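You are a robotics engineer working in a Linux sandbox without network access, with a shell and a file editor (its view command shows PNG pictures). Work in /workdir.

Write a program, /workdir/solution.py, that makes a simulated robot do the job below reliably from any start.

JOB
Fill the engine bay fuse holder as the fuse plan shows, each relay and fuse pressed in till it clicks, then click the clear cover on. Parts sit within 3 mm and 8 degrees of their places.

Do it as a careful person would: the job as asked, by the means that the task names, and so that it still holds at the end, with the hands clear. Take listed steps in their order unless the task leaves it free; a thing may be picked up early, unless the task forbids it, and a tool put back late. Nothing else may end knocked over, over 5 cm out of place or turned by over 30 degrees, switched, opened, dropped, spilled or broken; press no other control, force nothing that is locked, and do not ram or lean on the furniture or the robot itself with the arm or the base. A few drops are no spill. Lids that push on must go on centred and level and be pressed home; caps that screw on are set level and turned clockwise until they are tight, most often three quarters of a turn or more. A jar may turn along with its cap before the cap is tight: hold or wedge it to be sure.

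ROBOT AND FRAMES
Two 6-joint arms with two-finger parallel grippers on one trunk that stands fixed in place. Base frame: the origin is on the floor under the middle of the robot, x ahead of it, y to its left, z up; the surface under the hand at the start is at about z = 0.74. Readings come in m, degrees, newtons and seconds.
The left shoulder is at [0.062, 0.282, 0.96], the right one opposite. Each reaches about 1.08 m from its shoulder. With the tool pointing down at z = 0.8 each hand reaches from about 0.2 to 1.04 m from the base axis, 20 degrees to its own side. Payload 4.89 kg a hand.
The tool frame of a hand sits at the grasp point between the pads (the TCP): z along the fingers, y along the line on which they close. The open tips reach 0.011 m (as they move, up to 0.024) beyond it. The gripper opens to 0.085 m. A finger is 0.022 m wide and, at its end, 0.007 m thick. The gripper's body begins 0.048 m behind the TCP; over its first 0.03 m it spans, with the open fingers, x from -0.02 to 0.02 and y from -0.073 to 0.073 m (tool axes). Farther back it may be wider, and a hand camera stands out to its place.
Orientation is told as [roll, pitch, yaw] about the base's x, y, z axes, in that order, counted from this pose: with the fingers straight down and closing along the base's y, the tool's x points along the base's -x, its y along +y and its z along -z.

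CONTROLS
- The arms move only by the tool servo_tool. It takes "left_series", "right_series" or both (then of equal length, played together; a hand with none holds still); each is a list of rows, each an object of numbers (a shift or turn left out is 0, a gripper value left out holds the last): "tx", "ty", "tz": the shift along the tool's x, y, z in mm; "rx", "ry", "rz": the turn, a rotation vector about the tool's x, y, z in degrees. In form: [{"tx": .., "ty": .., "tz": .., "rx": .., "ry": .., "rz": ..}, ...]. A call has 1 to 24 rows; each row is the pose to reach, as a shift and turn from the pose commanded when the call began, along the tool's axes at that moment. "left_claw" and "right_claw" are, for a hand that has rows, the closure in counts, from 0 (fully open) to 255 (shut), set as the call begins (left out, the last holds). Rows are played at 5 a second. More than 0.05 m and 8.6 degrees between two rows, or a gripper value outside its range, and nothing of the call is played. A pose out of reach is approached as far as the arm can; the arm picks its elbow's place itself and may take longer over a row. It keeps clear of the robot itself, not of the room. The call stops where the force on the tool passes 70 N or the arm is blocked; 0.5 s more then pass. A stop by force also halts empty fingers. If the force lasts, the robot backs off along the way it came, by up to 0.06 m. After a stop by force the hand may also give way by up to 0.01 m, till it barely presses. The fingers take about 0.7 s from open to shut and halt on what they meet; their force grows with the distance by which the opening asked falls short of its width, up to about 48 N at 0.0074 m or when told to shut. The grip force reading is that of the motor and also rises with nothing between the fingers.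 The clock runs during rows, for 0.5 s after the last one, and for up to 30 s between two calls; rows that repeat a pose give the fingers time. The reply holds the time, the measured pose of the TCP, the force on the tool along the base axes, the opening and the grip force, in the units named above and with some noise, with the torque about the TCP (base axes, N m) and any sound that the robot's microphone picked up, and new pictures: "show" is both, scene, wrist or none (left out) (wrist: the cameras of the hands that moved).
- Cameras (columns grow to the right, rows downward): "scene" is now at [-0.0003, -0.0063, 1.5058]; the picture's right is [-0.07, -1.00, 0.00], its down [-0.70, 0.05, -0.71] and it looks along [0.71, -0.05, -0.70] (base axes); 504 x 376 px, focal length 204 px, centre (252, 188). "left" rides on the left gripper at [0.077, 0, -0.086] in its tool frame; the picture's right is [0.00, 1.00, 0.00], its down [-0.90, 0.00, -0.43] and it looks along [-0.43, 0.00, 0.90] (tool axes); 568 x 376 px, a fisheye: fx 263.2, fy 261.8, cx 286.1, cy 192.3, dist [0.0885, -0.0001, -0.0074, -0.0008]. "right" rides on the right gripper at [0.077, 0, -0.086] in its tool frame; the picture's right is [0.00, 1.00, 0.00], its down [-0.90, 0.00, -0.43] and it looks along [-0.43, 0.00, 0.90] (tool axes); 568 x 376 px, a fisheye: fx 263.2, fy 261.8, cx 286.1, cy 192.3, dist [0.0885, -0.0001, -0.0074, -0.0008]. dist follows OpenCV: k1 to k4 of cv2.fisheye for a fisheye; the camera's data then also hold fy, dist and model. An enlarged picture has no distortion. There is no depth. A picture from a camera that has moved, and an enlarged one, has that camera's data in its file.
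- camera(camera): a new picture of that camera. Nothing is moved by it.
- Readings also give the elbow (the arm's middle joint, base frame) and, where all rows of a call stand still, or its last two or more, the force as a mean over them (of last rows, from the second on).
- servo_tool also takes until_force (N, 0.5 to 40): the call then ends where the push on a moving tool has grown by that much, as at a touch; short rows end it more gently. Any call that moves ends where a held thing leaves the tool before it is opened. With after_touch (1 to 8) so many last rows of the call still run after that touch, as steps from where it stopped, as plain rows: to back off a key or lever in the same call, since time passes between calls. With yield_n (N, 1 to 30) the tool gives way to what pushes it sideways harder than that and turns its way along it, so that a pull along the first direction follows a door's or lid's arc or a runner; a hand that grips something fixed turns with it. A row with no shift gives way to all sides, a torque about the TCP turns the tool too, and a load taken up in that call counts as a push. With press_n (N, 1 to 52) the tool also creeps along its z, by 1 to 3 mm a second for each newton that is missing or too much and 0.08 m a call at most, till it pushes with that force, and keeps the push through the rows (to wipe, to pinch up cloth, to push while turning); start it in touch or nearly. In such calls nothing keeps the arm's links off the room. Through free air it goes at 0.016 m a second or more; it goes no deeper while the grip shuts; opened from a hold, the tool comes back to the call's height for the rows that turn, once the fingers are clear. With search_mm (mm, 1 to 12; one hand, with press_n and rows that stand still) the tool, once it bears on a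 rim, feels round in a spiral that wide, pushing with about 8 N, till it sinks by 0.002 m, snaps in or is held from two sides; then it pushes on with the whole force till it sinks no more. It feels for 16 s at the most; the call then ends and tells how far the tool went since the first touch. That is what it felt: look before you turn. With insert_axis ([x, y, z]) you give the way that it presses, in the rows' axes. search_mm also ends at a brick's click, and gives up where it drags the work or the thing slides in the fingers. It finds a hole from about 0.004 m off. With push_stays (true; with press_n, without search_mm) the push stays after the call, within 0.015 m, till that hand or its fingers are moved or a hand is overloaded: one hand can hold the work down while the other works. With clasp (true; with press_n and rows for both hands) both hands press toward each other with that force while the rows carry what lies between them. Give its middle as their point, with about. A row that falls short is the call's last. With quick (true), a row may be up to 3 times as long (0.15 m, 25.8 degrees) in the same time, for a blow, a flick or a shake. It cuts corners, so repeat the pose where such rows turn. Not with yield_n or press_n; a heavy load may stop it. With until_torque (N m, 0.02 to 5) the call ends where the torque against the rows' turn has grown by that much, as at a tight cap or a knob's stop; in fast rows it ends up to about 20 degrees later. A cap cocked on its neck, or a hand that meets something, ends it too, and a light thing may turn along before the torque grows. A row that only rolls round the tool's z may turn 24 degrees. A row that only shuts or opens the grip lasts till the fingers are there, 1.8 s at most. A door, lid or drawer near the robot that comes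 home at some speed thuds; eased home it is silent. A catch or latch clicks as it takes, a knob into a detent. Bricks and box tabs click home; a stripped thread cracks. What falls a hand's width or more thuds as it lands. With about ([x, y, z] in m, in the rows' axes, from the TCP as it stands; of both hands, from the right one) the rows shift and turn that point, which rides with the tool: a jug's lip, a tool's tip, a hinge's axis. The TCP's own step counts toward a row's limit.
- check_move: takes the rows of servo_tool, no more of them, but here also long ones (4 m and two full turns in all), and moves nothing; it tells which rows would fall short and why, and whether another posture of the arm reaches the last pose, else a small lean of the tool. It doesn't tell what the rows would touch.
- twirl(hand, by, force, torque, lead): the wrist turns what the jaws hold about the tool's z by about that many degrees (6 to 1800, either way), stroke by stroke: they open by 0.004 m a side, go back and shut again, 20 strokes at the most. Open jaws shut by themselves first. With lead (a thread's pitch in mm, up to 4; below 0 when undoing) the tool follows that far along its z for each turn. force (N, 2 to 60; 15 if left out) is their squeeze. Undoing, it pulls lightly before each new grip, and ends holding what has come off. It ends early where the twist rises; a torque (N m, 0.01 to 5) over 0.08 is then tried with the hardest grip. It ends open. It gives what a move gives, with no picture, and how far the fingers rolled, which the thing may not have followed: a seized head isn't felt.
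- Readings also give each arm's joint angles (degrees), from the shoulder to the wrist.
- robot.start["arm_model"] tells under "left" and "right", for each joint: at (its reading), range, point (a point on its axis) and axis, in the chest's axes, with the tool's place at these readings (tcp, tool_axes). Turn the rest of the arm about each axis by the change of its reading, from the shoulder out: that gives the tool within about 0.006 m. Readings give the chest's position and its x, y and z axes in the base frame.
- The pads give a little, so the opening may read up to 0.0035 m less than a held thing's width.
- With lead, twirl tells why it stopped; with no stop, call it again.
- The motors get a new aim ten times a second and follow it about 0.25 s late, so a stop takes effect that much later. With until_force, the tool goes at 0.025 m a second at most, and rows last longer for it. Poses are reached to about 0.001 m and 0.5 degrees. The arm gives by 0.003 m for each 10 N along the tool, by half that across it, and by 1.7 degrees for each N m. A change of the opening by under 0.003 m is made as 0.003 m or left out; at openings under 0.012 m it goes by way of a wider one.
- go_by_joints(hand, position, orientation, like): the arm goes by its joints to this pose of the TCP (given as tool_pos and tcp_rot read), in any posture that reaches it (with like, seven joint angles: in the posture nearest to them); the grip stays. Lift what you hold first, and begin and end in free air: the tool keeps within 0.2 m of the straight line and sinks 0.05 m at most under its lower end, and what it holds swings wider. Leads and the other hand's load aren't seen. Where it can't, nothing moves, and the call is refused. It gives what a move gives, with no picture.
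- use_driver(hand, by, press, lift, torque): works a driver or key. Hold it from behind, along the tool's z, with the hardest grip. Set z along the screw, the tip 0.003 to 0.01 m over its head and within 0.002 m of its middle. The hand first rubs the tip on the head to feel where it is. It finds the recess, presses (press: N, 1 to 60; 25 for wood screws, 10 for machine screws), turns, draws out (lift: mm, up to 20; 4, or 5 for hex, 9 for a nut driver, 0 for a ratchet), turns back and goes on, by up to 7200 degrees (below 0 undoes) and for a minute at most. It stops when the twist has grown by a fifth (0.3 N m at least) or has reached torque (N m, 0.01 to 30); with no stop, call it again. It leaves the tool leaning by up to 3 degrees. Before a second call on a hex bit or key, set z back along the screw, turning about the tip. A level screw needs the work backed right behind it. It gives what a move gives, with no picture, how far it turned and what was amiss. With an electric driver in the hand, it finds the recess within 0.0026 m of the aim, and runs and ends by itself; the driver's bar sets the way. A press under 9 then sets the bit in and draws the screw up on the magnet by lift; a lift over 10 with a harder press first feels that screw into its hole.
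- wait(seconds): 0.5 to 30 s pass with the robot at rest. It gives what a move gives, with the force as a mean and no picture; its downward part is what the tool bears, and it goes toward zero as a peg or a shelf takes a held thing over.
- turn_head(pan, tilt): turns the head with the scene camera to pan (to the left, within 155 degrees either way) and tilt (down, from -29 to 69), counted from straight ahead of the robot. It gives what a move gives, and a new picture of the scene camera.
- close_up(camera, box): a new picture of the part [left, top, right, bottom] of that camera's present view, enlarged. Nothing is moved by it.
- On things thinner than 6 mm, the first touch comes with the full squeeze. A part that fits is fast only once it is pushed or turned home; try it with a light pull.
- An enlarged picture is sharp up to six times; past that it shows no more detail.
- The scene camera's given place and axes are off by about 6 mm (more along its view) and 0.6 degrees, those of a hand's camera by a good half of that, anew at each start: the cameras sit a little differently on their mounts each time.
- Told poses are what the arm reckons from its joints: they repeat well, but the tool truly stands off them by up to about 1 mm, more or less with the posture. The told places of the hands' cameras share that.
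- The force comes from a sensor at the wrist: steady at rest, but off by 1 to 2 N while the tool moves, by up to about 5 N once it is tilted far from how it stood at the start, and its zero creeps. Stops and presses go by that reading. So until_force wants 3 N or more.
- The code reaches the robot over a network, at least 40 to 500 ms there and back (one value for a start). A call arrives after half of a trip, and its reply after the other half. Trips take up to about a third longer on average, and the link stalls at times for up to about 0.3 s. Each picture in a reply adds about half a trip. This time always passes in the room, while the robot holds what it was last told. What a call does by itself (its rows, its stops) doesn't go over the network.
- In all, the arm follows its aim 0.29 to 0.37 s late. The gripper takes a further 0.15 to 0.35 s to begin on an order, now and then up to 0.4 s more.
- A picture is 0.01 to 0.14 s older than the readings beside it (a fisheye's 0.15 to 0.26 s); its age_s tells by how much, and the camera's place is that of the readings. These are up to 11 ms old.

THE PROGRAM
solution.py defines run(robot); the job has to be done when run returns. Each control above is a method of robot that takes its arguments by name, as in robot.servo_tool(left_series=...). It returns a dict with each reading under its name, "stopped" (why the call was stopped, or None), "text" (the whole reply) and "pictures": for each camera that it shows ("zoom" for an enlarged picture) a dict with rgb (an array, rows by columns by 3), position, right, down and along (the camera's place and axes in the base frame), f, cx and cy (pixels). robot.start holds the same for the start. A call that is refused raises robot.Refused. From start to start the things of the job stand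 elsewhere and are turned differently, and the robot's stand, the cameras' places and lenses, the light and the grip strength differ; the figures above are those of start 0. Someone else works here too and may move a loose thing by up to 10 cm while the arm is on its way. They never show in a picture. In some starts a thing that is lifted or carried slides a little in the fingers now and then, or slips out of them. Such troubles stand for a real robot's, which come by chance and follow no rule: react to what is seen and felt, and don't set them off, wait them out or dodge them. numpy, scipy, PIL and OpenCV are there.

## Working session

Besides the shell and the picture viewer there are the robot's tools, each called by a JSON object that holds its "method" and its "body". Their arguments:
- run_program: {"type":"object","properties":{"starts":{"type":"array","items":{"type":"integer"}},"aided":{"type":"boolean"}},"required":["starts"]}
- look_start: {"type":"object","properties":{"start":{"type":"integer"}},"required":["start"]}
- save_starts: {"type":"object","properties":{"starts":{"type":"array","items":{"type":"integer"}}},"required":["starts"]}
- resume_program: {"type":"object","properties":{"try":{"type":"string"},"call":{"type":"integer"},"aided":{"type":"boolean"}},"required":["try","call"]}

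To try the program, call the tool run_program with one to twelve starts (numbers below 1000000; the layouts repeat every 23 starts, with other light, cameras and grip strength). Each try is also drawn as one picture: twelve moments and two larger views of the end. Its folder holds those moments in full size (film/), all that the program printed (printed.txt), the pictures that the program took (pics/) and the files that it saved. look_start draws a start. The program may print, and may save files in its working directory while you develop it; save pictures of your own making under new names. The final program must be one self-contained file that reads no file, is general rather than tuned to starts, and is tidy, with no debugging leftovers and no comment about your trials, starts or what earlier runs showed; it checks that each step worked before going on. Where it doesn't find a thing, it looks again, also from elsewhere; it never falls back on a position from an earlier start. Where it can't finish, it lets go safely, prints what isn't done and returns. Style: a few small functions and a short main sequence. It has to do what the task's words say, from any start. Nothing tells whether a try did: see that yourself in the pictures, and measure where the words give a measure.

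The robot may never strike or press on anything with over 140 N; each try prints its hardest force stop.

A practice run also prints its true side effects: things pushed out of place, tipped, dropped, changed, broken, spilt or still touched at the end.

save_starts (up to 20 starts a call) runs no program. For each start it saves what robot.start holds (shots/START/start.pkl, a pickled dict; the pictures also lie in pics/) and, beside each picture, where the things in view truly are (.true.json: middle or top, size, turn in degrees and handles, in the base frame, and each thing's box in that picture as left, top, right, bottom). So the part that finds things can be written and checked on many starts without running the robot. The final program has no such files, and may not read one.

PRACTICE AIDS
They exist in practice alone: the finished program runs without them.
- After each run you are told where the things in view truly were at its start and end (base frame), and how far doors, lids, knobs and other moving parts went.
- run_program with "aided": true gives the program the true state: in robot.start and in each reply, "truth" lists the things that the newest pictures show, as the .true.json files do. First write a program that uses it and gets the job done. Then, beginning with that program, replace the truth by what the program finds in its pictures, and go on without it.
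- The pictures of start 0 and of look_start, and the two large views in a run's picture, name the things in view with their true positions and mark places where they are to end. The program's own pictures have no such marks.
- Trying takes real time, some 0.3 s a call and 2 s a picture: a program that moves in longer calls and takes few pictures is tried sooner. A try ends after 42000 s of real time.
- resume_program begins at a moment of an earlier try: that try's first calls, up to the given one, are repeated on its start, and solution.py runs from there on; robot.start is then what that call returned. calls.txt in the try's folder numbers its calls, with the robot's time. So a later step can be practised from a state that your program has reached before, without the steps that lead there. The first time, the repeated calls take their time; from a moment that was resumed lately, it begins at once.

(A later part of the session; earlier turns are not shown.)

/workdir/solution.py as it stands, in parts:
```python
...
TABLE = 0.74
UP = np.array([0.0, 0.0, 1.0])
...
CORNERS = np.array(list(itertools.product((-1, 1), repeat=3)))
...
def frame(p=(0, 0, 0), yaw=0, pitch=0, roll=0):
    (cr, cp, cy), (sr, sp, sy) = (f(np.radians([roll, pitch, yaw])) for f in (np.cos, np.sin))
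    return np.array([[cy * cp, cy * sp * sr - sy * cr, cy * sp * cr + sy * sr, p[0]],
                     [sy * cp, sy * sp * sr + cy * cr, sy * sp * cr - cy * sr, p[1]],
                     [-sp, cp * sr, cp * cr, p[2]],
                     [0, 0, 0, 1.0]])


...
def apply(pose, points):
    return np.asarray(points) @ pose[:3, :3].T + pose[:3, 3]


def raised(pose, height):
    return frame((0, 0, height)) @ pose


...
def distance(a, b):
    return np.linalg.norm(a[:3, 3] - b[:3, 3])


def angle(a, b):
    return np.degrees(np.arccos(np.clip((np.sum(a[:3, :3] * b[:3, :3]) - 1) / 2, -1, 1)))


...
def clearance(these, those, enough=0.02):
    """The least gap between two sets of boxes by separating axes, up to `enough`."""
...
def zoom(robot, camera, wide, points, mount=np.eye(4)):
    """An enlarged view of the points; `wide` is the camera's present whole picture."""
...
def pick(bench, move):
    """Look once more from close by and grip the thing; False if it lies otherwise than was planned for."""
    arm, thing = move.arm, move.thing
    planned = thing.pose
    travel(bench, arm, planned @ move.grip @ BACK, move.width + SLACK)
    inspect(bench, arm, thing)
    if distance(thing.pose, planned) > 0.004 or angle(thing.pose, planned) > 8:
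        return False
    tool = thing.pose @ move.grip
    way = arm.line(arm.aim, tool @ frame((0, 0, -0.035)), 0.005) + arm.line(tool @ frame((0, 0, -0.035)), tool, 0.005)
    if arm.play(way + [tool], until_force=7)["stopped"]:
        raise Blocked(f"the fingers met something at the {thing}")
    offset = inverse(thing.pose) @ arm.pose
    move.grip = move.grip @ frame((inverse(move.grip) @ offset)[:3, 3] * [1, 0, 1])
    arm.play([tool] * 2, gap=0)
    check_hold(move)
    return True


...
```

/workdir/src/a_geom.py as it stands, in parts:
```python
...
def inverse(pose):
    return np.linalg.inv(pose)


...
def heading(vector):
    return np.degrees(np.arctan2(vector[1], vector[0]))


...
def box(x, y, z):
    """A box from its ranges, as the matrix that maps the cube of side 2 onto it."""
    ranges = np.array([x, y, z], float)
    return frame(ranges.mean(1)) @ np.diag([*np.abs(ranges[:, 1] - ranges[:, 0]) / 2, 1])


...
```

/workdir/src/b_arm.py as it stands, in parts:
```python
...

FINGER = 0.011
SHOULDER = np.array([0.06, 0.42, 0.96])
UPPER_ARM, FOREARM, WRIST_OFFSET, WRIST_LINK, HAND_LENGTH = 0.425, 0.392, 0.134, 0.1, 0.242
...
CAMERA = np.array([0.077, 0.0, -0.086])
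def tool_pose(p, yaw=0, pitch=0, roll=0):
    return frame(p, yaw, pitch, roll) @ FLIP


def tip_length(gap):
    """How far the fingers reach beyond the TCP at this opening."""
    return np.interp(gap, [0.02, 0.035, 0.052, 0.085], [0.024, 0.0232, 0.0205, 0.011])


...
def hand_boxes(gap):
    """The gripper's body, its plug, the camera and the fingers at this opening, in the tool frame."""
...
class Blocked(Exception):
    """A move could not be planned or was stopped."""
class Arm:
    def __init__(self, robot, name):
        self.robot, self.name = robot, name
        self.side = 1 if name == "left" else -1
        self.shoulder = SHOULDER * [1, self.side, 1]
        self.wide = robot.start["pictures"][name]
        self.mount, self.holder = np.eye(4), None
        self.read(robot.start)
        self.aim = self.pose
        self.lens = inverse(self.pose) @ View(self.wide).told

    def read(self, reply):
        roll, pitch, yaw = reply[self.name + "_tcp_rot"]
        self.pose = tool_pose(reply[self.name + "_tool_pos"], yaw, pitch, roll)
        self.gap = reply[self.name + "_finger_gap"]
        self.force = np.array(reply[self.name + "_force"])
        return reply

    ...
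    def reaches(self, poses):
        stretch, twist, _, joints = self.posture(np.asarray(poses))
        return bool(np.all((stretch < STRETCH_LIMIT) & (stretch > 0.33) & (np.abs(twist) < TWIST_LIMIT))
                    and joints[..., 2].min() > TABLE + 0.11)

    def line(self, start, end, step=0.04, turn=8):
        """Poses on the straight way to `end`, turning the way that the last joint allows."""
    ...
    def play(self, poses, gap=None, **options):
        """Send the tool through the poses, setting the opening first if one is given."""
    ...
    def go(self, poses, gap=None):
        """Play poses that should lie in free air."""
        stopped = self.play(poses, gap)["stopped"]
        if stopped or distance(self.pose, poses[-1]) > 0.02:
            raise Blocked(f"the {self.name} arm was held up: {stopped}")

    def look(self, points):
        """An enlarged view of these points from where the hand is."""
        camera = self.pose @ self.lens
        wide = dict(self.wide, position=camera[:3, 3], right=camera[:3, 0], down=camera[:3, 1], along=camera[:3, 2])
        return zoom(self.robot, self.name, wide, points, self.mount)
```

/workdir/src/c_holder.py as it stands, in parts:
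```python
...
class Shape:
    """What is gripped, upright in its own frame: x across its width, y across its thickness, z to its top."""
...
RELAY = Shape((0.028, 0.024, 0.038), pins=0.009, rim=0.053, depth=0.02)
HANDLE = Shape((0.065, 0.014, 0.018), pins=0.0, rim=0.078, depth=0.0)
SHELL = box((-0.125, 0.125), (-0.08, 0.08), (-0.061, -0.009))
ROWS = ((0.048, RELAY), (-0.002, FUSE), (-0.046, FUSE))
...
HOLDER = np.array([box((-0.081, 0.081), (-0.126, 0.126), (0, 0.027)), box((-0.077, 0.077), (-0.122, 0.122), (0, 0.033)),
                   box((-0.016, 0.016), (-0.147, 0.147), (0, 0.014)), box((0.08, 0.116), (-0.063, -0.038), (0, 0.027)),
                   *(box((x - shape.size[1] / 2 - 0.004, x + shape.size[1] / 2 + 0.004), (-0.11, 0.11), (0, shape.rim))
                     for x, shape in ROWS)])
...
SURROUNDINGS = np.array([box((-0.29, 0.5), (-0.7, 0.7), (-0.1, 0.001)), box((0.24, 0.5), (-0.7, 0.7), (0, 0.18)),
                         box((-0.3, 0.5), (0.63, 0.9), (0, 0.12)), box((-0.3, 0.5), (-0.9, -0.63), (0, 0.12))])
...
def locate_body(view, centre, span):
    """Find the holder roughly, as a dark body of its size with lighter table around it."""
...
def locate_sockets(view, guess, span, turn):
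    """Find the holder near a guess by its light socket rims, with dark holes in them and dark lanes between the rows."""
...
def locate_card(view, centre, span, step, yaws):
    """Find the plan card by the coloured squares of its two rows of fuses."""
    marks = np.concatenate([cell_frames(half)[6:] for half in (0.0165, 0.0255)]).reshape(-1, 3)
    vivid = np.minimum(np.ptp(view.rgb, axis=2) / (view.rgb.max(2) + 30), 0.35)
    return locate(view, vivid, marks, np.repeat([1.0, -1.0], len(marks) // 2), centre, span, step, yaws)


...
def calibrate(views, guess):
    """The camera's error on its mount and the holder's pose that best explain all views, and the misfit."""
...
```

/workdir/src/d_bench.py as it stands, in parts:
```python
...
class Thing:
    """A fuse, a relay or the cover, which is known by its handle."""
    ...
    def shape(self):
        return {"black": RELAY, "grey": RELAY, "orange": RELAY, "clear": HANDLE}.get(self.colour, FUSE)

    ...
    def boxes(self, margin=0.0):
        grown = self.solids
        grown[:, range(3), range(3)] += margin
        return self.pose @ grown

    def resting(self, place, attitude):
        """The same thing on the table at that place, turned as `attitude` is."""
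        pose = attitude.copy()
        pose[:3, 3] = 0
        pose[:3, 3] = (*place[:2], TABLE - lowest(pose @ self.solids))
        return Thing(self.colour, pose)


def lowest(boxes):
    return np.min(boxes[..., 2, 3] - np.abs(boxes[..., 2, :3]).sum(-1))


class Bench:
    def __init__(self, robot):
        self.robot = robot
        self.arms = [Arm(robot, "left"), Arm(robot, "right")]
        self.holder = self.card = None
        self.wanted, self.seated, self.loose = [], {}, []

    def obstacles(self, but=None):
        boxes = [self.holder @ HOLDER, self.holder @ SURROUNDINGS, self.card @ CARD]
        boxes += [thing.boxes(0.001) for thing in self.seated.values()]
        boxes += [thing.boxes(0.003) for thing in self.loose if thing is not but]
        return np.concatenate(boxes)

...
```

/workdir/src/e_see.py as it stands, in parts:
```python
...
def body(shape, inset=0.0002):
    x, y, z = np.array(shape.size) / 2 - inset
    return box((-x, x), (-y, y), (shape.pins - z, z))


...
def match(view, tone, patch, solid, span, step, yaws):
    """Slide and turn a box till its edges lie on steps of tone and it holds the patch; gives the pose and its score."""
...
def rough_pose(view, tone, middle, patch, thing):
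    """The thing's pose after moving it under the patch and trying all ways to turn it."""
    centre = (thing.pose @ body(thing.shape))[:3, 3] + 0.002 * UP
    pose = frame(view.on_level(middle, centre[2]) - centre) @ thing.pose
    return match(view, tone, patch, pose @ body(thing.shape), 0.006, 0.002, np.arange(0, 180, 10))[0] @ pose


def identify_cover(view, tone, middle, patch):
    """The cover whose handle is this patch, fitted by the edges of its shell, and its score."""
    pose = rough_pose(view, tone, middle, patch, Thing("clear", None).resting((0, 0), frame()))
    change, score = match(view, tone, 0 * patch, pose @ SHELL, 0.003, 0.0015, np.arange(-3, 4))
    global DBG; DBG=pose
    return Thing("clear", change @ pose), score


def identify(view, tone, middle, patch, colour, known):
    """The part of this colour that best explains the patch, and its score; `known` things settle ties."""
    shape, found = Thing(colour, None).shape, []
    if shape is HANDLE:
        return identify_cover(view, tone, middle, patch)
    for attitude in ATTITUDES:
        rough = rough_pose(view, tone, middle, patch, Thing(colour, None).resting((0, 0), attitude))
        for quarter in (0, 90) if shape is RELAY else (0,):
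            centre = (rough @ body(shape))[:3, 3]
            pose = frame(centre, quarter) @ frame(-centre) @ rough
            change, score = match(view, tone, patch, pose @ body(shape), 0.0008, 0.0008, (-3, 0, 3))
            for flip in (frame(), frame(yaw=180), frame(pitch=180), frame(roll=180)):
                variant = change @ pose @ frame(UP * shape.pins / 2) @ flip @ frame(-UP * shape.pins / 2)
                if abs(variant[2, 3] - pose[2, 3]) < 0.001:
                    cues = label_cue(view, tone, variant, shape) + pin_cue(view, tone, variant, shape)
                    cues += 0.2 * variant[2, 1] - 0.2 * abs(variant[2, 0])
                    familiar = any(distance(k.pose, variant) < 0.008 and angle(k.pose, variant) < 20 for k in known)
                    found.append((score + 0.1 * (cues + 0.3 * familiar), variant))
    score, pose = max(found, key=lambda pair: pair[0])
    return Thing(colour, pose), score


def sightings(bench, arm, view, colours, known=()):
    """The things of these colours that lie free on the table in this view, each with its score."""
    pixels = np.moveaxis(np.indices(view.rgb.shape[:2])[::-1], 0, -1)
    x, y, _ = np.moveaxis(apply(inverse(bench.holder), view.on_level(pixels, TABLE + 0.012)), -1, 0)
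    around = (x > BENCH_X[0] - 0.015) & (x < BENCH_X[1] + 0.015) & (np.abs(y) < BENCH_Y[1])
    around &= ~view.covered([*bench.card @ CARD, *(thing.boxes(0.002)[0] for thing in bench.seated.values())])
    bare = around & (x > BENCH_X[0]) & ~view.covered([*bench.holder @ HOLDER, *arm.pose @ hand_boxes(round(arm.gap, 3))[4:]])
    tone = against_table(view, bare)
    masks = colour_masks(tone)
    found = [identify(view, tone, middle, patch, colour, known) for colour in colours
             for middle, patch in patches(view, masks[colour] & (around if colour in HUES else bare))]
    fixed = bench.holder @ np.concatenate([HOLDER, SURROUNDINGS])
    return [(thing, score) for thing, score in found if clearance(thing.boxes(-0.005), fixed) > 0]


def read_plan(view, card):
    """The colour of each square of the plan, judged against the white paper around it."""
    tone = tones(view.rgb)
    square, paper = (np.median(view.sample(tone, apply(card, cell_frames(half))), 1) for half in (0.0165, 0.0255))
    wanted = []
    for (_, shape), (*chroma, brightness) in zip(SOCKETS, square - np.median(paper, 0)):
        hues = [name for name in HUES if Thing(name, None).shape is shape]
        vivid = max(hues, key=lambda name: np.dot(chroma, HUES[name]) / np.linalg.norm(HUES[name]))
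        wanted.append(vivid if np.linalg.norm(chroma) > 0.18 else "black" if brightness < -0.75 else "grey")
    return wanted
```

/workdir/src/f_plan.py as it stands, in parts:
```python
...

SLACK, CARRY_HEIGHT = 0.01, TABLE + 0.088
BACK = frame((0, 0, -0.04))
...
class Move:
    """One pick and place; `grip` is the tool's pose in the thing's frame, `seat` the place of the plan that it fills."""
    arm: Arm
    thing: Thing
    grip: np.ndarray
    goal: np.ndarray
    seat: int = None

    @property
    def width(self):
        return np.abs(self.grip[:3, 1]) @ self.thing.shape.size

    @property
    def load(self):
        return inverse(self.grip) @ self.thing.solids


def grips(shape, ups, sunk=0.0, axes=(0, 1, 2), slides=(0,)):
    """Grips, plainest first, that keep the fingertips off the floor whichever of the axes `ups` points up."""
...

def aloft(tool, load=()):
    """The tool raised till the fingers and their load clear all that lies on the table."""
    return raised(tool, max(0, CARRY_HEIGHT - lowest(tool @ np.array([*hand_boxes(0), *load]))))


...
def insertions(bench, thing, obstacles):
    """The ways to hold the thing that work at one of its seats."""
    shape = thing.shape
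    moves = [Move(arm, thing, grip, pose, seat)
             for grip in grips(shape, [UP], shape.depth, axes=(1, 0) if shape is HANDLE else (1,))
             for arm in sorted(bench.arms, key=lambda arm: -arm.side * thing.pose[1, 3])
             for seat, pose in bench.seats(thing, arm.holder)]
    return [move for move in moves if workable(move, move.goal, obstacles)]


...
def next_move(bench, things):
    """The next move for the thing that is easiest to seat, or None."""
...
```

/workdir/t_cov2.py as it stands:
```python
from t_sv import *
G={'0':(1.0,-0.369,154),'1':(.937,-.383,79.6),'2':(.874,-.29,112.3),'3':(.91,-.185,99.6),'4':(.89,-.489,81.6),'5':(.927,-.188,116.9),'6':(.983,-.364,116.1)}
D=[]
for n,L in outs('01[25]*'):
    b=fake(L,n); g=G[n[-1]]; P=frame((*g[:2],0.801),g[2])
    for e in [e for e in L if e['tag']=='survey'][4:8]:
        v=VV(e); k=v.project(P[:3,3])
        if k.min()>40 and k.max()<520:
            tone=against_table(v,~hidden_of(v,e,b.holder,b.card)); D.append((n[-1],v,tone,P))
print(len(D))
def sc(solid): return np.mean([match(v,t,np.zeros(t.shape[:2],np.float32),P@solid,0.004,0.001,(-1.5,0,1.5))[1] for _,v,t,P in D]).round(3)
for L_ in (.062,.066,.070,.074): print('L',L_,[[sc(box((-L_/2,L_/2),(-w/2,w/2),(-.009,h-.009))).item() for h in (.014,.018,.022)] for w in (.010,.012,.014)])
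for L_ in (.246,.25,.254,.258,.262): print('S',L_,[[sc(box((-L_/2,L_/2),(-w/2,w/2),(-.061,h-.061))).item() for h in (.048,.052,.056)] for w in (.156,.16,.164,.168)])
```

```bash
cd /workdir; sed -i '/^for L_/d' t_cov2.py; cat >> t_cov2.py <<'EOF'
for L_ in (.068,.070): print('L',L_,[[sc(box((-L_/2,L_/2),(-w/2,w/2),(-.009,h-.009))).item() for h in (.010,.012,.014,.016)] for w in (.013,.014,.015,.016)])
for L_ in (.240,.243,.246,.248): print('S',L_,[[sc(box((-L_/2,L_/2),(-w/2,w/2),(-.061,h-.061))).item() for h in (.05,.052,.054)] for w in (.156,.158,.16)])
for n,v,t,P in D:
    z=np.zeros(t.shape[:2],np.float32)
    a=match(v,t,z,P@box((-.035,.035),(-.007,.007),(-.009,.005)),0.004,0.001,(-1.5,0,1.5)); b=match(v,t,z,P@box((-.123,.123),(-.079,.079),(-.061,-.009)),0.006,0.001,(-1.5,0,1.5))
    A,B=a[0]@P,b[0]@P; d=inverse(A)@B
    print(n,A[:2,3].round(4),round(heading(A[:,0]),1),(d[:2,3]*1000).round(1),round(heading(d[:,0]),1),round(a[1],2),round(b[1],2))
EOF
python t_cov2.py
```

```text
10
L 0.068 [[0.539, 0.566, 0.582, 0.583], [0.551, 0.57, 0.574, 0.562], [0.549, 0.549, 0.539, 0.517], [0.549, 0.537, 0.525, 0.51]]
L 0.07 [[0.545, 0.571, 0.583, 0.579], [0.558, 0.573, 0.572, 0.557], [0.558, 0.555, 0.539, 0.514], [0.557, 0.542, 0.525, 0.506]]
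S 0.24 [[0.428, 0.435, 0.412], [0.438, 0.443, 0.436], [0.459, 0.449, 0.409]]
S 0.243 [[0.405, 0.399, 0.384], [0.412, 0.406, 0.408], [0.436, 0.411, 0.383]]
S 0.246 [[0.381, 0.393, 0.386], [0.388, 0.398, 0.404], [0.412, 0.406, 0.382]]
S 0.248 [[0.381, 0.393, 0.382], [0.386, 0.397, 0.403], [0.41, 0.402, 0.379]]
0 [ 1.0007 -0.3708] 152.9 [-3.2 -0.5] -0.3 0.6 0.31
0 [ 1.     -0.3693] 152.4 [-3.4  2.7] 0.3 0.61 0.4
1 [ 0.9384 -0.3832] 79.5 [3.4 1.9] 0.3 0.57 0.47
2 [ 0.8751 -0.2894] 112.2 [3.2 1.4] 0.1 0.54 0.42
3 [ 0.9105 -0.1844] 99.6 [-3.1  1.4] 0.3 0.54 0.35
3 [ 0.9121 -0.1883] 99.8 [6.9 1.9] -0.1 0.46 0.34
4 [ 0.8898 -0.4894] 81.2 [-3.4  0.8] 1.5 0.6 0.44
5 [ 0.9281 -0.1878] 117.1 [-4.2  1.5] 0.4 0.56 0.42
5 [ 0.9267 -0.1864] 117.0 [2.7 0.2] 0.1 0.59 0.37
6 [ 0.9846 -0.3646] 117.3 [-3.4  2.1] 0.3 0.65 0.46
```

```bash
cd /workdir; sed -i '/^for L_/,$d' t_cov2.py; cat >> t_cov2.py <<'EOF'
for L_ in (.236,.238,.240): print('S',L_,[[sc(box((-L_/2,L_/2),(-w/2,w/2),(-.061,h-.061))).item() for h in (.046,.048,.05,.052)] for w in (.158,.16,.162)])
for n,v,t,P in D:
    z=np.zeros(t.shape[:2],np.float32)
    a=match(v,t,z,P@box((-.0345,.0345),(-.0065,.0065),(-.011,.005)),0.004,0.001,(-1.5,0,1.5)); b=match(v,t,z,P@box((-.119,.119),(-.08,.08),(-.061,-.011)),0.006,0.001,(-1.5,0,1.5))
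    A,B=a[0]@P,b[0]@P; d=inverse(A)@B
    print(n,A[:2,3].round(4),round(heading(A[:,0]),1),(d[:2,3]*1000).round(1),round(heading(d[:,0]),1),round(a[1],2),round(b[1],2))
EOF
python t_cov2.py; grep -il cover runs/0*/printed.txt
```

```text
10
S 0.236 [[0.391, 0.413, 0.412, 0.433], [0.399, 0.424, 0.436, 0.437], [0.424, 0.426, 0.409, 0.38]]
S 0.238 [[0.397, 0.415, 0.426, 0.447], [0.408, 0.426, 0.448, 0.451], [0.431, 0.429, 0.42, 0.392]]
S 0.24 [[0.407, 0.43, 0.438, 0.443], [0.414, 0.444, 0.459, 0.449], [0.439, 0.445, 0.431, 0.39]]
0 [ 1.0009 -0.3705] 153.1 [0.3 0.6] -0.7 0.61 0.38
0 [ 0.9999 -0.3693] 151.8 [0.5 1.3] 0.7 0.59 0.47
1 [ 0.9384 -0.3835] 79.1 [-0.3  1. ] 0.6 0.59 0.56
2 [ 0.8747 -0.2884] 111.7 [-2.1  0.6] 0.4 0.56 0.42
3 [ 0.9107 -0.1861] 99.6 [2.7 0.9] 0.2 0.57 0.37
3 [ 0.911  -0.1817] 99.3 [-1.   1.1] 0.6 0.49 0.35
4 [ 0.8911 -0.4888] 82.1 [0.8 1.3] 0.4 0.58 0.53
5 [ 0.9284 -0.1885] 117.0 [0.3 0.8] 0.3 0.6 0.47
5 [ 0.926  -0.1848] 116.6 [-2.9  1.4] 0.6 0.59 0.38
6 [ 0.9846 -0.3645] 117.2 [0.4 1. ] 0.4 0.65 0.54
```

```bash
cd /workdir; python - <<'EOF'
def sub(p,a,b):
    s=open(p).read(); assert a in s,(p,a); open(p,'w').write(s.replace(a,b))
sub('src/c_holder.py','HANDLE = Shape((0.065, 0.014, 0.018), pins=0.0, rim=0.078, depth=0.0)\nSHELL = box((-0.125, 0.125), (-0.08, 0.08), (-0.061, -0.009))',
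 'HANDLE = Shape((0.07, 0.014, 0.016), pins=0.0, rim=0.086, depth=0.009)\nSHELL = box((-0.12, 0.12), (-0.08, 0.08), (-0.059, -0.008))')
sub('src/e_see.py','''    """The thing's pose after moving it under the patch and trying all ways to turn it."""''','''    """The thing's pose after moving it under the patch and trying all ways to turn it, and its score."""''')
sub('src/e_see.py','''    return match(view, tone, patch, pose @ body(thing.shape), 0.006, 0.002, np.arange(0, 180, 10))[0] @ pose
''','''    change, score = match(view, tone, patch, pose @ body(thing.shape), 0.006, 0.002, np.arange(0, 180, 10))
    return change @ pose, score
''')
sub('src/e_see.py','''    pose = rough_pose(view, tone, middle, patch, Thing("clear", None).resting((0, 0), frame()))
    change, score = match(view, tone, 0 * patch, pose @ SHELL, 0.003, 0.0015, np.arange(-3, 4))
    global DBG; DBG=pose
    return Thing("clear", change @ pose), score
''','''    pose, handle = rough_pose(view, tone, middle, patch, Thing("clear", None).resting((0, 0), frame()))
    change, shell = match(view, tone, 0 * patch, pose @ SHELL, 0.002, 0.001, np.arange(-3, 4))
    return Thing("clear", change @ pose), handle + shell / 2
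''')
sub('src/e_see.py','rough = rough_pose(','rough, _ = rough_pose(')
sub('src/e_see.py','''    fixed = bench.holder @ np.concatenate([HOLDER, SURROUNDINGS])
    return [(thing, score) for thing, score in found if clearance(thing.boxes(-0.005), fixed) > 0]
''','''    fixed = bench.holder @ np.concatenate([HOLDER, SURROUNDINGS])
    return [(thing, score) for thing, score in found
            if score > 0.68 and clearance(thing.boxes(-0.005)[0], fixed) > 0 and not overlap(thing, bench.holder @ HOLDER)]


def overlap(thing, boxes):
    return clearance(thing.boxes(-0.005), boxes) <= 0


def best_of(found, needed):
    """The best sightings that do not overlap, no more of a colour than are needed."""
    things = []
    for thing, _ in sorted(found, key=lambda pair: -pair[1]):
        taken = sum(other.colour == thing.colour for other in things)
        if taken < needed.count(thing.colour) and not any(overlap(thing, other.boxes()) for other in things):
            things.append(thing)
    return things
''')
sub('src/f_plan.py','''SLACK, CARRY_HEIGHT = 0.01, TABLE + 0.088''','''SLACK, CARRY_HEIGHTS = 0.01, (0.045, 0.062, 0.088)''')
sub('src/f_plan.py','''def aloft(tool, load=()):
    """The tool raised till the fingers and their load clear all that lies on the table."""
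    return raised(tool, max(0, CARRY_HEIGHT - lowest(tool @ np.array([*hand_boxes(0), *load]))))''',
'''def aloft(tool, load=(), height=CARRY_HEIGHTS[-1]):
    """The tool raised till the fingers and their load are this high over the table."""
    return raised(tool, max(0, TABLE + height - lowest(tool @ np.array([*hand_boxes(0), *load]))))''')
sub('src/f_plan.py','''    moves = [Move(arm, thing, grip, pose, seat)
             for grip in grips(shape, [UP], shape.depth, axes=(1, 0) if shape is HANDLE else (1,))
''','''    holds = grips(shape, [UP], 0 if shape is HANDLE else shape.depth, axes=(1,))
    moves = [Move(arm, thing, grip, pose, seat) for grip in holds
''')
sub('src/b_arm.py','''        self.wide = robot''','''        self.home = tool_pose((0.45, self.side * 0.55, 1.02))
        self.wide = robot''')
sub('src/b_arm.py','FINGER = 0.011\n','FINGER, OPEN = 0.011, 0.085\n')
sub('src/d_bench.py','''    def obstacles(self, but=None):''','''    def missing(self):
        """The colours of all that is not seated yet."""
        return [colour for index, colour in enumerate(self.wanted) if index not in self.seated]

    def obstacles(self, but=None):''')
EOF
cat > src/g_work.py <<'EOF'


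# ---------------------------------------------------------------- getting about and looking

def travel(bench, arm, goal, gap=None, load=(), but=None):
    """Go over everything to a pose, a load as low as may be, by way of the table's free front if need be."""
    solids = np.array([*hand_boxes(gap or arm.gap), *load])
    obstacles = [solid for solid in bench.obstacles(but) if clearance(aloft(arm.aim, load) @ solids, solid) > 0.003]
    for detour, height in itertools.product(range(3), CARRY_HEIGHTS if len(load) else CARRY_HEIGHTS[-1:]):
        start, end = aloft(arm.aim, load, height), aloft(goal, load, height)
        front = [frame((bench.holder[0, 3] - 0.16 - pose[0, 3], 0, 0.03)) @ pose for pose in (start, end)]
        upright = [tool_pose(pose[:3, 3], heading(pose[:3, 1]) - 90) for pose in front]
        stops = [start, *([], front, upright)[detour], end]
        path, fine = ([pose for a, b in zip(stops, stops[1:]) for pose in arm.line(a, b, *steps)] for steps in ((), (0.01, 4)))
        if arm.reaches(path) and clearance(np.array(fine)[:, None] @ solids, obstacles) > 0.003:
            break
    else:
        raise Blocked(f"the {arm.name} arm has no free way")
    arm.go(arm.line(arm.aim, start, 0.02) + [start] + path + [end] + arm.line(end, goal, 0.02) + [goal] * 2, gap)
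    if distance(arm.pose, goal) > 0.001 or angle(arm.pose, goal) > 0.6:
        arm.aim = arm.pose
        arm.go([goal] * 3)


def park(bench, but=None):
    for arm in bench.arms:
        if arm is not but and distance(arm.pose, arm.home) > 0.02:
            travel(bench, arm, arm.home)


def look_down(bench, arm, target, reach=0.42, yaw=0, lean=0):
    """A view of a point in the holder's frame from above, leaning further where the arm's reach needs it."""
    park(bench, but=arm)
    target = apply(bench.holder, target)
    away = heading(target - arm.shoulder)
    for pitch in range(lean, 55, 5):
        pose = frame(target, away, -pitch) @ tool_pose((0, 0, 0), yaw - away) @ frame(-CAMERA - reach * np.array([-0.15, 0, 0.99]))
        if arm.reaches([pose]) and clearance(pose @ hand_boxes(OPEN), bench.obstacles()) > 0.005:
            travel(bench, arm, pose, OPEN)
            field = [(-0.55, -0.95, 1), (0.55, 0.1, 1)] if reach > 0.3 else [(-0.5, -0.6, 1), (0.5, 0.2, 1)]
            return arm.look(apply(arm.pose @ arm.lens, field))
    raise Blocked(f"the {arm.name} arm cannot look at {target.round(2)}")


def look_ahead(bench, pan):
    """Find the card and the holder with the head camera, and read the plan."""
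    wide = bench.robot.turn_head(pan=pan, tilt=36)["pictures"]["scene"]
    middle = apply(frame(yaw=pan), (0.95, 0, TABLE))
    view = zoom(bench.robot, "scene", wide, apply(frame(middle) @ box((-0.2, 0.2), (-0.38, 0.38), (0, 0.21)), CORNERS))
    bench.card, match_of_card = locate_card(view, middle + [0.1, 0, 0], (0.15, 0.35), 0.008, np.arange(-32, 33, 4))
    if match_of_card < 0.04:
        raise Blocked("the plan is not in view")
    bench.wanted = read_plan(view, bench.card) + ["clear"]
    bench.holder = locate_sockets(view, locate_body(view, middle - [0.08, 0, 0], (0.12, 0.3))[0], 0.05, 12)


def measure_holder(bench, arm):
    """Find the holder and the card as this arm reckons them, and how its camera sits."""
    view = look_down(bench, arm, (0.1, 0, 0))
    bench.holder = locate_sockets(view, bench.holder, 0.05, 6)
    views = [look_down(bench, arm, (0, arm.side * y, 0.047), reach, yaw, lean)
             for y, reach, yaw, lean in ((0, 0.26, 0, 15), (0.03, 0.2, 90, 0), (0.03, 0.2, -90, 0), (0.03, 0.17, 0, 35))]
    arm.mount, arm.holder, misfit = calibrate(views, bench.holder)
    if misfit > 0.0006:
        raise Blocked(f"the {arm.name} hand does not see the sockets clearly")
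    arm.holder[2, 3] = TABLE
    bench.holder, view.pose = arm.holder, view.told @ arm.mount
    bench.card, _ = locate_card(view, bench.card[:3, 3], (0.028, 0.024), 0.004, heading(bench.card[:, 0]) + np.array([-2, 0, 2]))


def get_bearings(bench):
    for arm in bench.arms:
        arm.go(arm.line(arm.aim, arm.home))
    for pan in (0, 10, -10):
        try:
            look_ahead(bench, pan)
            for arm in bench.arms:
                measure_holder(bench, arm)
            return
        except Blocked as trouble:
            print(f"Looking again: {trouble}.")
            park(bench)
    raise Blocked("the holder and its plan were not found")


def survey(bench):
    """Find all that is still to be seated, looking again from other places while something is missing."""
    needed, found = bench.missing(), []
    for far, near, inner, outer in ((0.1, -0.09, 0.14, 0.44), (0.15, -0.03, 0.03, 0.3)):
        for arm in bench.arms:
            for x, y in ((far, inner), (far, outer), (near, outer), (near, inner)):
                view = look_down(bench, arm, (x, arm.side * y, 0))
                found += sightings(bench, arm, view, dict.fromkeys(needed), bench.loose)
        things = best_of(found, needed)
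        if len(things) == len(needed):
            break
    bench.loose = things


def inspect(bench, arm, thing):
    """Correct the thing's pose by a close look."""
    view = arm.look([corner for solid in thing.boxes(0.022) for corner in apply(solid, CORNERS)])
    found = [pair for pair in sightings(bench, arm, view, [thing.colour], [thing]) if distance(pair[0].pose, thing.pose) < 0.02]
    if not found:
        raise Blocked(f"the {thing} is not where it was")
    thing.pose = best_of(found, [thing.colour])[0].pose


# ---------------------------------------------------------------- moving things

def lower(arm, goal):
    """Go toward a pose, the last of the way slowly, and stop at a touch."""
    near = raised(goal, min(0.008, arm.aim[2, 3] - goal[2, 3]))
    arm.play(arm.line(arm.aim, near, 0.005) + arm.line(near, goal, 0.0015) + [goal], until_force=5)


def press(arm, forces, **options):
    """Push straight down with the hardest grip, more and more firmly, and tell whether it clicked."""
    for force in forces:
        down = (arm.aim[:3, :3].T @ -UP).tolist()
        if "snap" in arm.play([arm.aim] * 6, gap=0, press_n=force, insert_axis=down, **options)["text"]:
            return True
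    return False


def let_go(move):
    arm = move.arm
    arm.play([arm.aim] * 2, move.width + SLACK)
    arm.play(arm.line(arm.aim, arm.aim @ BACK, 0.012))


def holding(move):
    return move.gripped and abs(move.arm.gap - move.width) < 0.0028


def height_over_goal(move):
    return (move.arm.pose @ inverse(move.grip))[2, 3] - move.goal[2, 3]


def pick(bench, move):
    """Look once more from close by and grip the thing; False if it lies otherwise than was planned for."""
    arm, thing = move.arm, move.thing
    planned = thing.pose
    park(bench, but=arm)
    travel(bench, arm, planned @ move.grip @ BACK, move.width + SLACK)
    inspect(bench, arm, thing)
    if distance(thing.pose, planned) > 0.004 or angle(thing.pose, planned) > 8:
        return False
    tool = thing.pose @ move.grip
    before = tool @ frame((0, 0, -0.035))
    if arm.play(arm.line(arm.aim, before, 0.005) + arm.line(before, tool, 0.005) + [tool], until_force=7)["stopped"]:
        raise Blocked(f"the fingers met something at the {thing}")
    move.grip = move.grip @ frame((inverse(tool) @ arm.pose)[:3, 3] * [1, 0, 1])
    arm.play([tool] * 2, gap=0 if thing.shape is HANDLE else move.width - 0.004)
    move.gripped = True
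    if not holding(move):
        raise Blocked(f"the fingers did not close on the {thing}")
    return True


def carry(bench, move, height):
    """Bring the thing over its goal and lower it till it touches."""
    travel(bench, move.arm, raised(move.goal @ move.grip, height), load=move.load, but=move.thing)
    lower(move.arm, raised(move.goal @ move.grip, -0.002))
    if not holding(move):
        raise Blocked(f"the {move.thing} has left the fingers")


def set_down(bench, move):
    carry(bench, move, 0.042)
    if height_over_goal(move) > 0.005:
        raise Blocked(f"something is in the way of the {move.thing}")
    move.thing.pose = move.goal
    let_go(move)


def push_home(move):
    """Press on the thing's top with the shut fingertips, and tell whether it is home then."""
    arm, tool = move.arm, move.goal @ move.grip
    fingertip = apply(tool, (-FINGER * np.sign(round(tool[2, 0], 1)), 0, tip_length(0)))
    touch = frame(apply(move.goal, UP * move.thing.shape.size[2] / 2) - fingertip) @ tool
    arm.go(arm.line(arm.aim, raised(touch, 0.02), 0.01) + [raised(touch, 0.02)] * 4, gap=0)
    lower(arm, touch)
    home = press(arm, (30, 42, 52)) or arm.pose[2, 3] < touch[2, 3] + 0.001
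    arm.play(arm.line(arm.aim, raised(touch, 0.03), 0.012))
    return home


def insert(bench, move):
    """Put the thing into its seat and press it till it clicks, in the fingers or else with their tips."""
    arm, thing, depth = move.arm, move.thing, move.thing.shape.depth
    carry(bench, move, depth + 0.008)
    clicked = press(arm, (14,))
    if not clicked and height_over_goal(move) > depth - 0.003:
        clicked = press(arm, (14,), search_mm=4)
        if not clicked and height_over_goal(move) > depth - 0.003:
            raise Blocked(f"the {thing} does not enter its seat")
    clicked = clicked or press(arm, (24, 34, 44))
    let_go(move)
    if not clicked and not push_home(move):
        bench.proud.append(thing)
    bench.loose.remove(thing)
    thing.pose, bench.seated[move.seat] = move.goal, thing


def put_back(bench, move):
    """After a mishap, set what is still held down where it came from, and open the fingers."""
    if holding(move):
        try:
            carry(bench, replace(move, goal=move.thing.pose), 0.042)
        except Blocked:
            lower(move.arm, raised(move.arm.aim, TABLE - lowest(move.arm.aim @ move.load)))
    let_go(move)
EOF
cat > src/h_main.py <<'EOF'


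# ---------------------------------------------------------------- the job

MOVE_LIMIT, MISHAP_LIMIT = 120, 12


def carry_out(bench, move):
    """Make the move; False if something went wrong, and the hand is then empty again."""
    try:
        if pick(bench, move):
            (set_down if move.seat is None else insert)(bench, move)
        return True
    except Blocked as trouble:
        print(f"Looking again: {trouble}.")
        put_back(bench, move)
        return False


def seat_all(bench):
    """Seat the relays and fuses, and the cover once all of them are home."""
    mishaps = 0
    for _ in range(MOVE_LIMIT):
        cover_is_due = bench.missing() == ["clear"] and not bench.proud
        move = next_move(bench, [thing for thing in bench.loose if (thing.shape is HANDLE) == cover_is_due])
        if not move or mishaps == MISHAP_LIMIT:
            return
        if not carry_out(bench, move):
            mishaps += 1
            survey(bench)


def report(bench):
    undone = [f"the {Thing(colour, None)} is not in its place" for colour in bench.missing()]
    undone += [f"the {thing} has not clicked" for thing in bench.proud]
    print("Not done: " + "; ".join(undone) + "." if undone else "The holder is filled and the cover is on.")


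def run(robot):
    bench = Bench(robot)
    try:
        get_bearings(bench)
        survey(bench)
        seat_all(bench)
        park(bench)
    except (Blocked, robot.Refused) as trouble:
        print(f"Stopped: {trouble}.")
    report(bench)
EOF
python - <<'EOF'
def sub(p,a,b):
    s=open(p).read(); assert a in s,(p,a); open(p,'w').write(s.replace(a,b))
sub('/workdir/src/f_plan.py','    seat: int = None\n','    seat: int = None\n    gripped: bool = False\n')
sub('/workdir/src/d_bench.py','self.wanted, self.seated, self.loose = [], {}, []','self.wanted, self.seated, self.loose, self.proud = [], {}, [], []')
EOF
cat > src/x_log.py <<'EOF'


import pickle,time
LOG=[]; LAST={}; LINE=[]; TXT=[]
def note(*a): LINE.append(' '.join(f'{1000*x:.1f}' if isinstance(x,float) else str(x) for x in a))
def flush():
    if LINE: TXT.append(' | '.join(LINE)); del LINE[:]
class Tap:
    def __init__(s,r): s.r=r; s.start=r.start; s.Refused=r.Refused; s.n=0
    def __getattr__(s,k):
        def f(**kw):
            rep=getattr(s.r,k)(**kw); s.n+=1
            if 'truth' in rep and rep.get('pictures'): LAST['truth']=rep['truth']
            LAST['rep']=rep
            if rep.get('stopped') and 'until_force' not in kw or 'left the tool' in str(rep.get('stopped')): note('STOP',s.n,str(rep['stopped'])[:60])
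            if 'thud' in rep.get('text',''): note('THUD',s.n)
            return rep
        return f
def keep(tag,view,arm=None,**kw):
    d=dict(vars(view)); d['rgb']=cv2.imencode('.png',view.rgb.astype(np.uint8))[1]
    LOG.append(dict(tag=tag,view=d,truth=LAST.get('truth'),arm=arm and arm.name,tool=arm and arm.pose,gap=arm and arm.gap,n=LAST['bench'].robot.n,**kw))
def things_of(truth):
    return [Thing(o['name'].split()[0],frame(o['centre'],o['yaw'],0,o.get('tilt',0))) for o in truth or [] if 'relay' in o['name'] or 'cartridge' in o['name']]
def wrap(f):
    old=globals()[f.__name__[1:]]; globals()[f.__name__[1:]]=lambda *a,**k:f(old,*a,**k)
def state(b): return dict(holder=b.holder,card=b.card,wanted=b.wanted,seated={i:(t.colour,t.pose) for i,t in b.seated.items()},loose=[(t.colour,t.pose) for t in b.loose],arms={a.name:(a.mount,a.holder) for a in b.arms})
@wrap
def _sightings(old,bench,arm,view,colours,known=()):
    r=old(bench,arm,view,colours,known)
    keep(LAST.get('tag','survey'),view,arm,colours=list(colours),known=[(t.colour,t.pose) for t in known],found=[(t.colour,t.pose,s) for t,s in r],state=state(bench))
    if LAST.get('tag')=='inspect': note('s',*[f'{s:.2f}' for _,s in r])
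    return r
@wrap
def _inspect(old,bench,arm,thing):
    LAST['tag']='inspect'; p=thing.pose
    try: old(bench,arm,thing)
    finally: LAST['tag']='survey'
    note('seen',distance(p,thing.pose),round(angle(p,thing.pose)))
    T=[t for t in things_of(LAST.get('truth')) if t.colour==thing.colour and distance(t.pose,thing.pose)<0.02]
    if T and (distance(T[0].pose,thing.pose)>0.002 or angle(T[0].pose,thing.pose)>6): note('ERR',distance(T[0].pose,thing.pose),round(angle(T[0].pose,thing.pose)))
@wrap
def _read_plan(old,view,card):
    keep('scene',view); return old(view,card)
@wrap
def _calibrate(old,views,guess):
    m,h,e=old(views,guess)
    for v in views: keep('cal',v,guess=guess)
    note('cal',guess[:2,3].round(3),h[:3,3].round(4),round(heading(h[:,0]),2).item().__repr__(),e); flush(); return m,h,e
@wrap
def _survey(old,bench):
    flush(); old(bench); note(bench.robot.n,'survey',len(bench.loose),'of',len(bench.missing())); flush()
    LOG.append(dict(tag='bench',n=bench.robot.n,**state(bench)))
@wrap
def _carry_out(old,bench,move):
    flush(); LOG.append(dict(tag='bench',n=bench.robot.n,**state(bench))); LAST['move']=move
    note(bench.robot.n,move.arm.name[0],move.thing.colour,'I%d'%move.seat if move.seat is not None else 'S' if abs(move.goal[2,2]-move.thing.pose[2,2])<.1 else 'T',round(np.degrees(np.arccos(min(1,-(move.thing.pose@move.grip)[2,2])))))
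    r=old(bench,move)
    if not r: note('MISHAP')
    return r
@wrap
def _lower(old,arm,goal):
    old(arm,goal); note('low',height_over_goal(LAST['move']),'g',arm.gap-LAST['move'].width)
@wrap
def _press(old,arm,forces,**o):
    for f in forces:
        r=old(arm,(f,),**o); note('srch' if o else f'p{f}',height_over_goal(LAST['move']),'*'*r)
        if r: return True
    return False
@wrap
def _get_bearings(old,bench):
    LAST['bench']=bench; old(bench)
@wrap
def _run(old,robot):
    try: old(Tap(robot))
    finally:
        flush(); open('log.txt','w').write('\n'.join(TXT)+'\n'); pickle.dump(LOG,open('out.pkl','wb'))
        print(len(TXT),'lines',sum('MISHAP' in t for t in TXT),'mishaps',sum('left the tool' in t for t in TXT),'slips')
EOF
cat > build.sh <<'EOF'
cd /workdir; cat src/[a-w]_*.py $(for f in "$@"; do echo src/$f.py; done) > solution.py; python -m py_compile solution.py; python -m pyflakes solution.py 2>/dev/null | head
EOF
sh build.sh x_log; python t_sv.py '01[25]*' | cut -c1-200
```

```text
012_start0 38 19 11 [] [([0.999, -0.371, 0.799], np.float64(152.6), np.float64(1.07))]
015_start1 37 19 10 [] [([0.937, -0.383, 0.799], np.float64(79.8), np.float64(1.13))]
015_start2 40 19 12 [] [([0.876, -0.29, 0.799], np.float64(112.5), np.float64(1.03))]
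015_start3 35 19 10 [] [([0.909, -0.185, 0.799], np.float64(99.8), np.float64(1.01))]
015_start4 36 19 10 [] [([0.89, -0.49, 0.799], np.float64(82.6), np.float64(1.21))]
015_start5 30 19 9 [] [([0.928, -0.189, 0.799], np.float64(117.3), np.float64(1.06))]
015_start6 40 19 11 [] [([0.984, -0.365, 0.799], np.float64(117.6), np.float64(1.17))]
('black', True) 14 [0.78 0.83 0.84 0.88 0.89]
('blue', True) 14 [0.97 0.99 1.   1.02 1.03]
('clear', False) 7 [1.21 1.17 1.13 1.07 1.06 1.03 1.01]
('green', False) 7 [1.09 1.07 1.07 1.06 1.05 1.04 1.02]
('green', True) 14 [0.99 1.   1.01 1.01 1.01]
('grey', True) 14 [0.75 0.8  0.8  0.81 0.83]
('orange', True) 14 [1.03 1.04 1.07 1.08 1.08]
('pink', False) 7 [1.   1.   0.98 0.94 0.93 0.92 0.92]
('pink', True) 14 [0.88 0.91 0.91 0.93 0.94]
('red', True) 14 [1.03 1.03 1.03 1.04 1.05]
('yellow', True) 14 [1.03 1.03 1.03 1.05 1.05]
```

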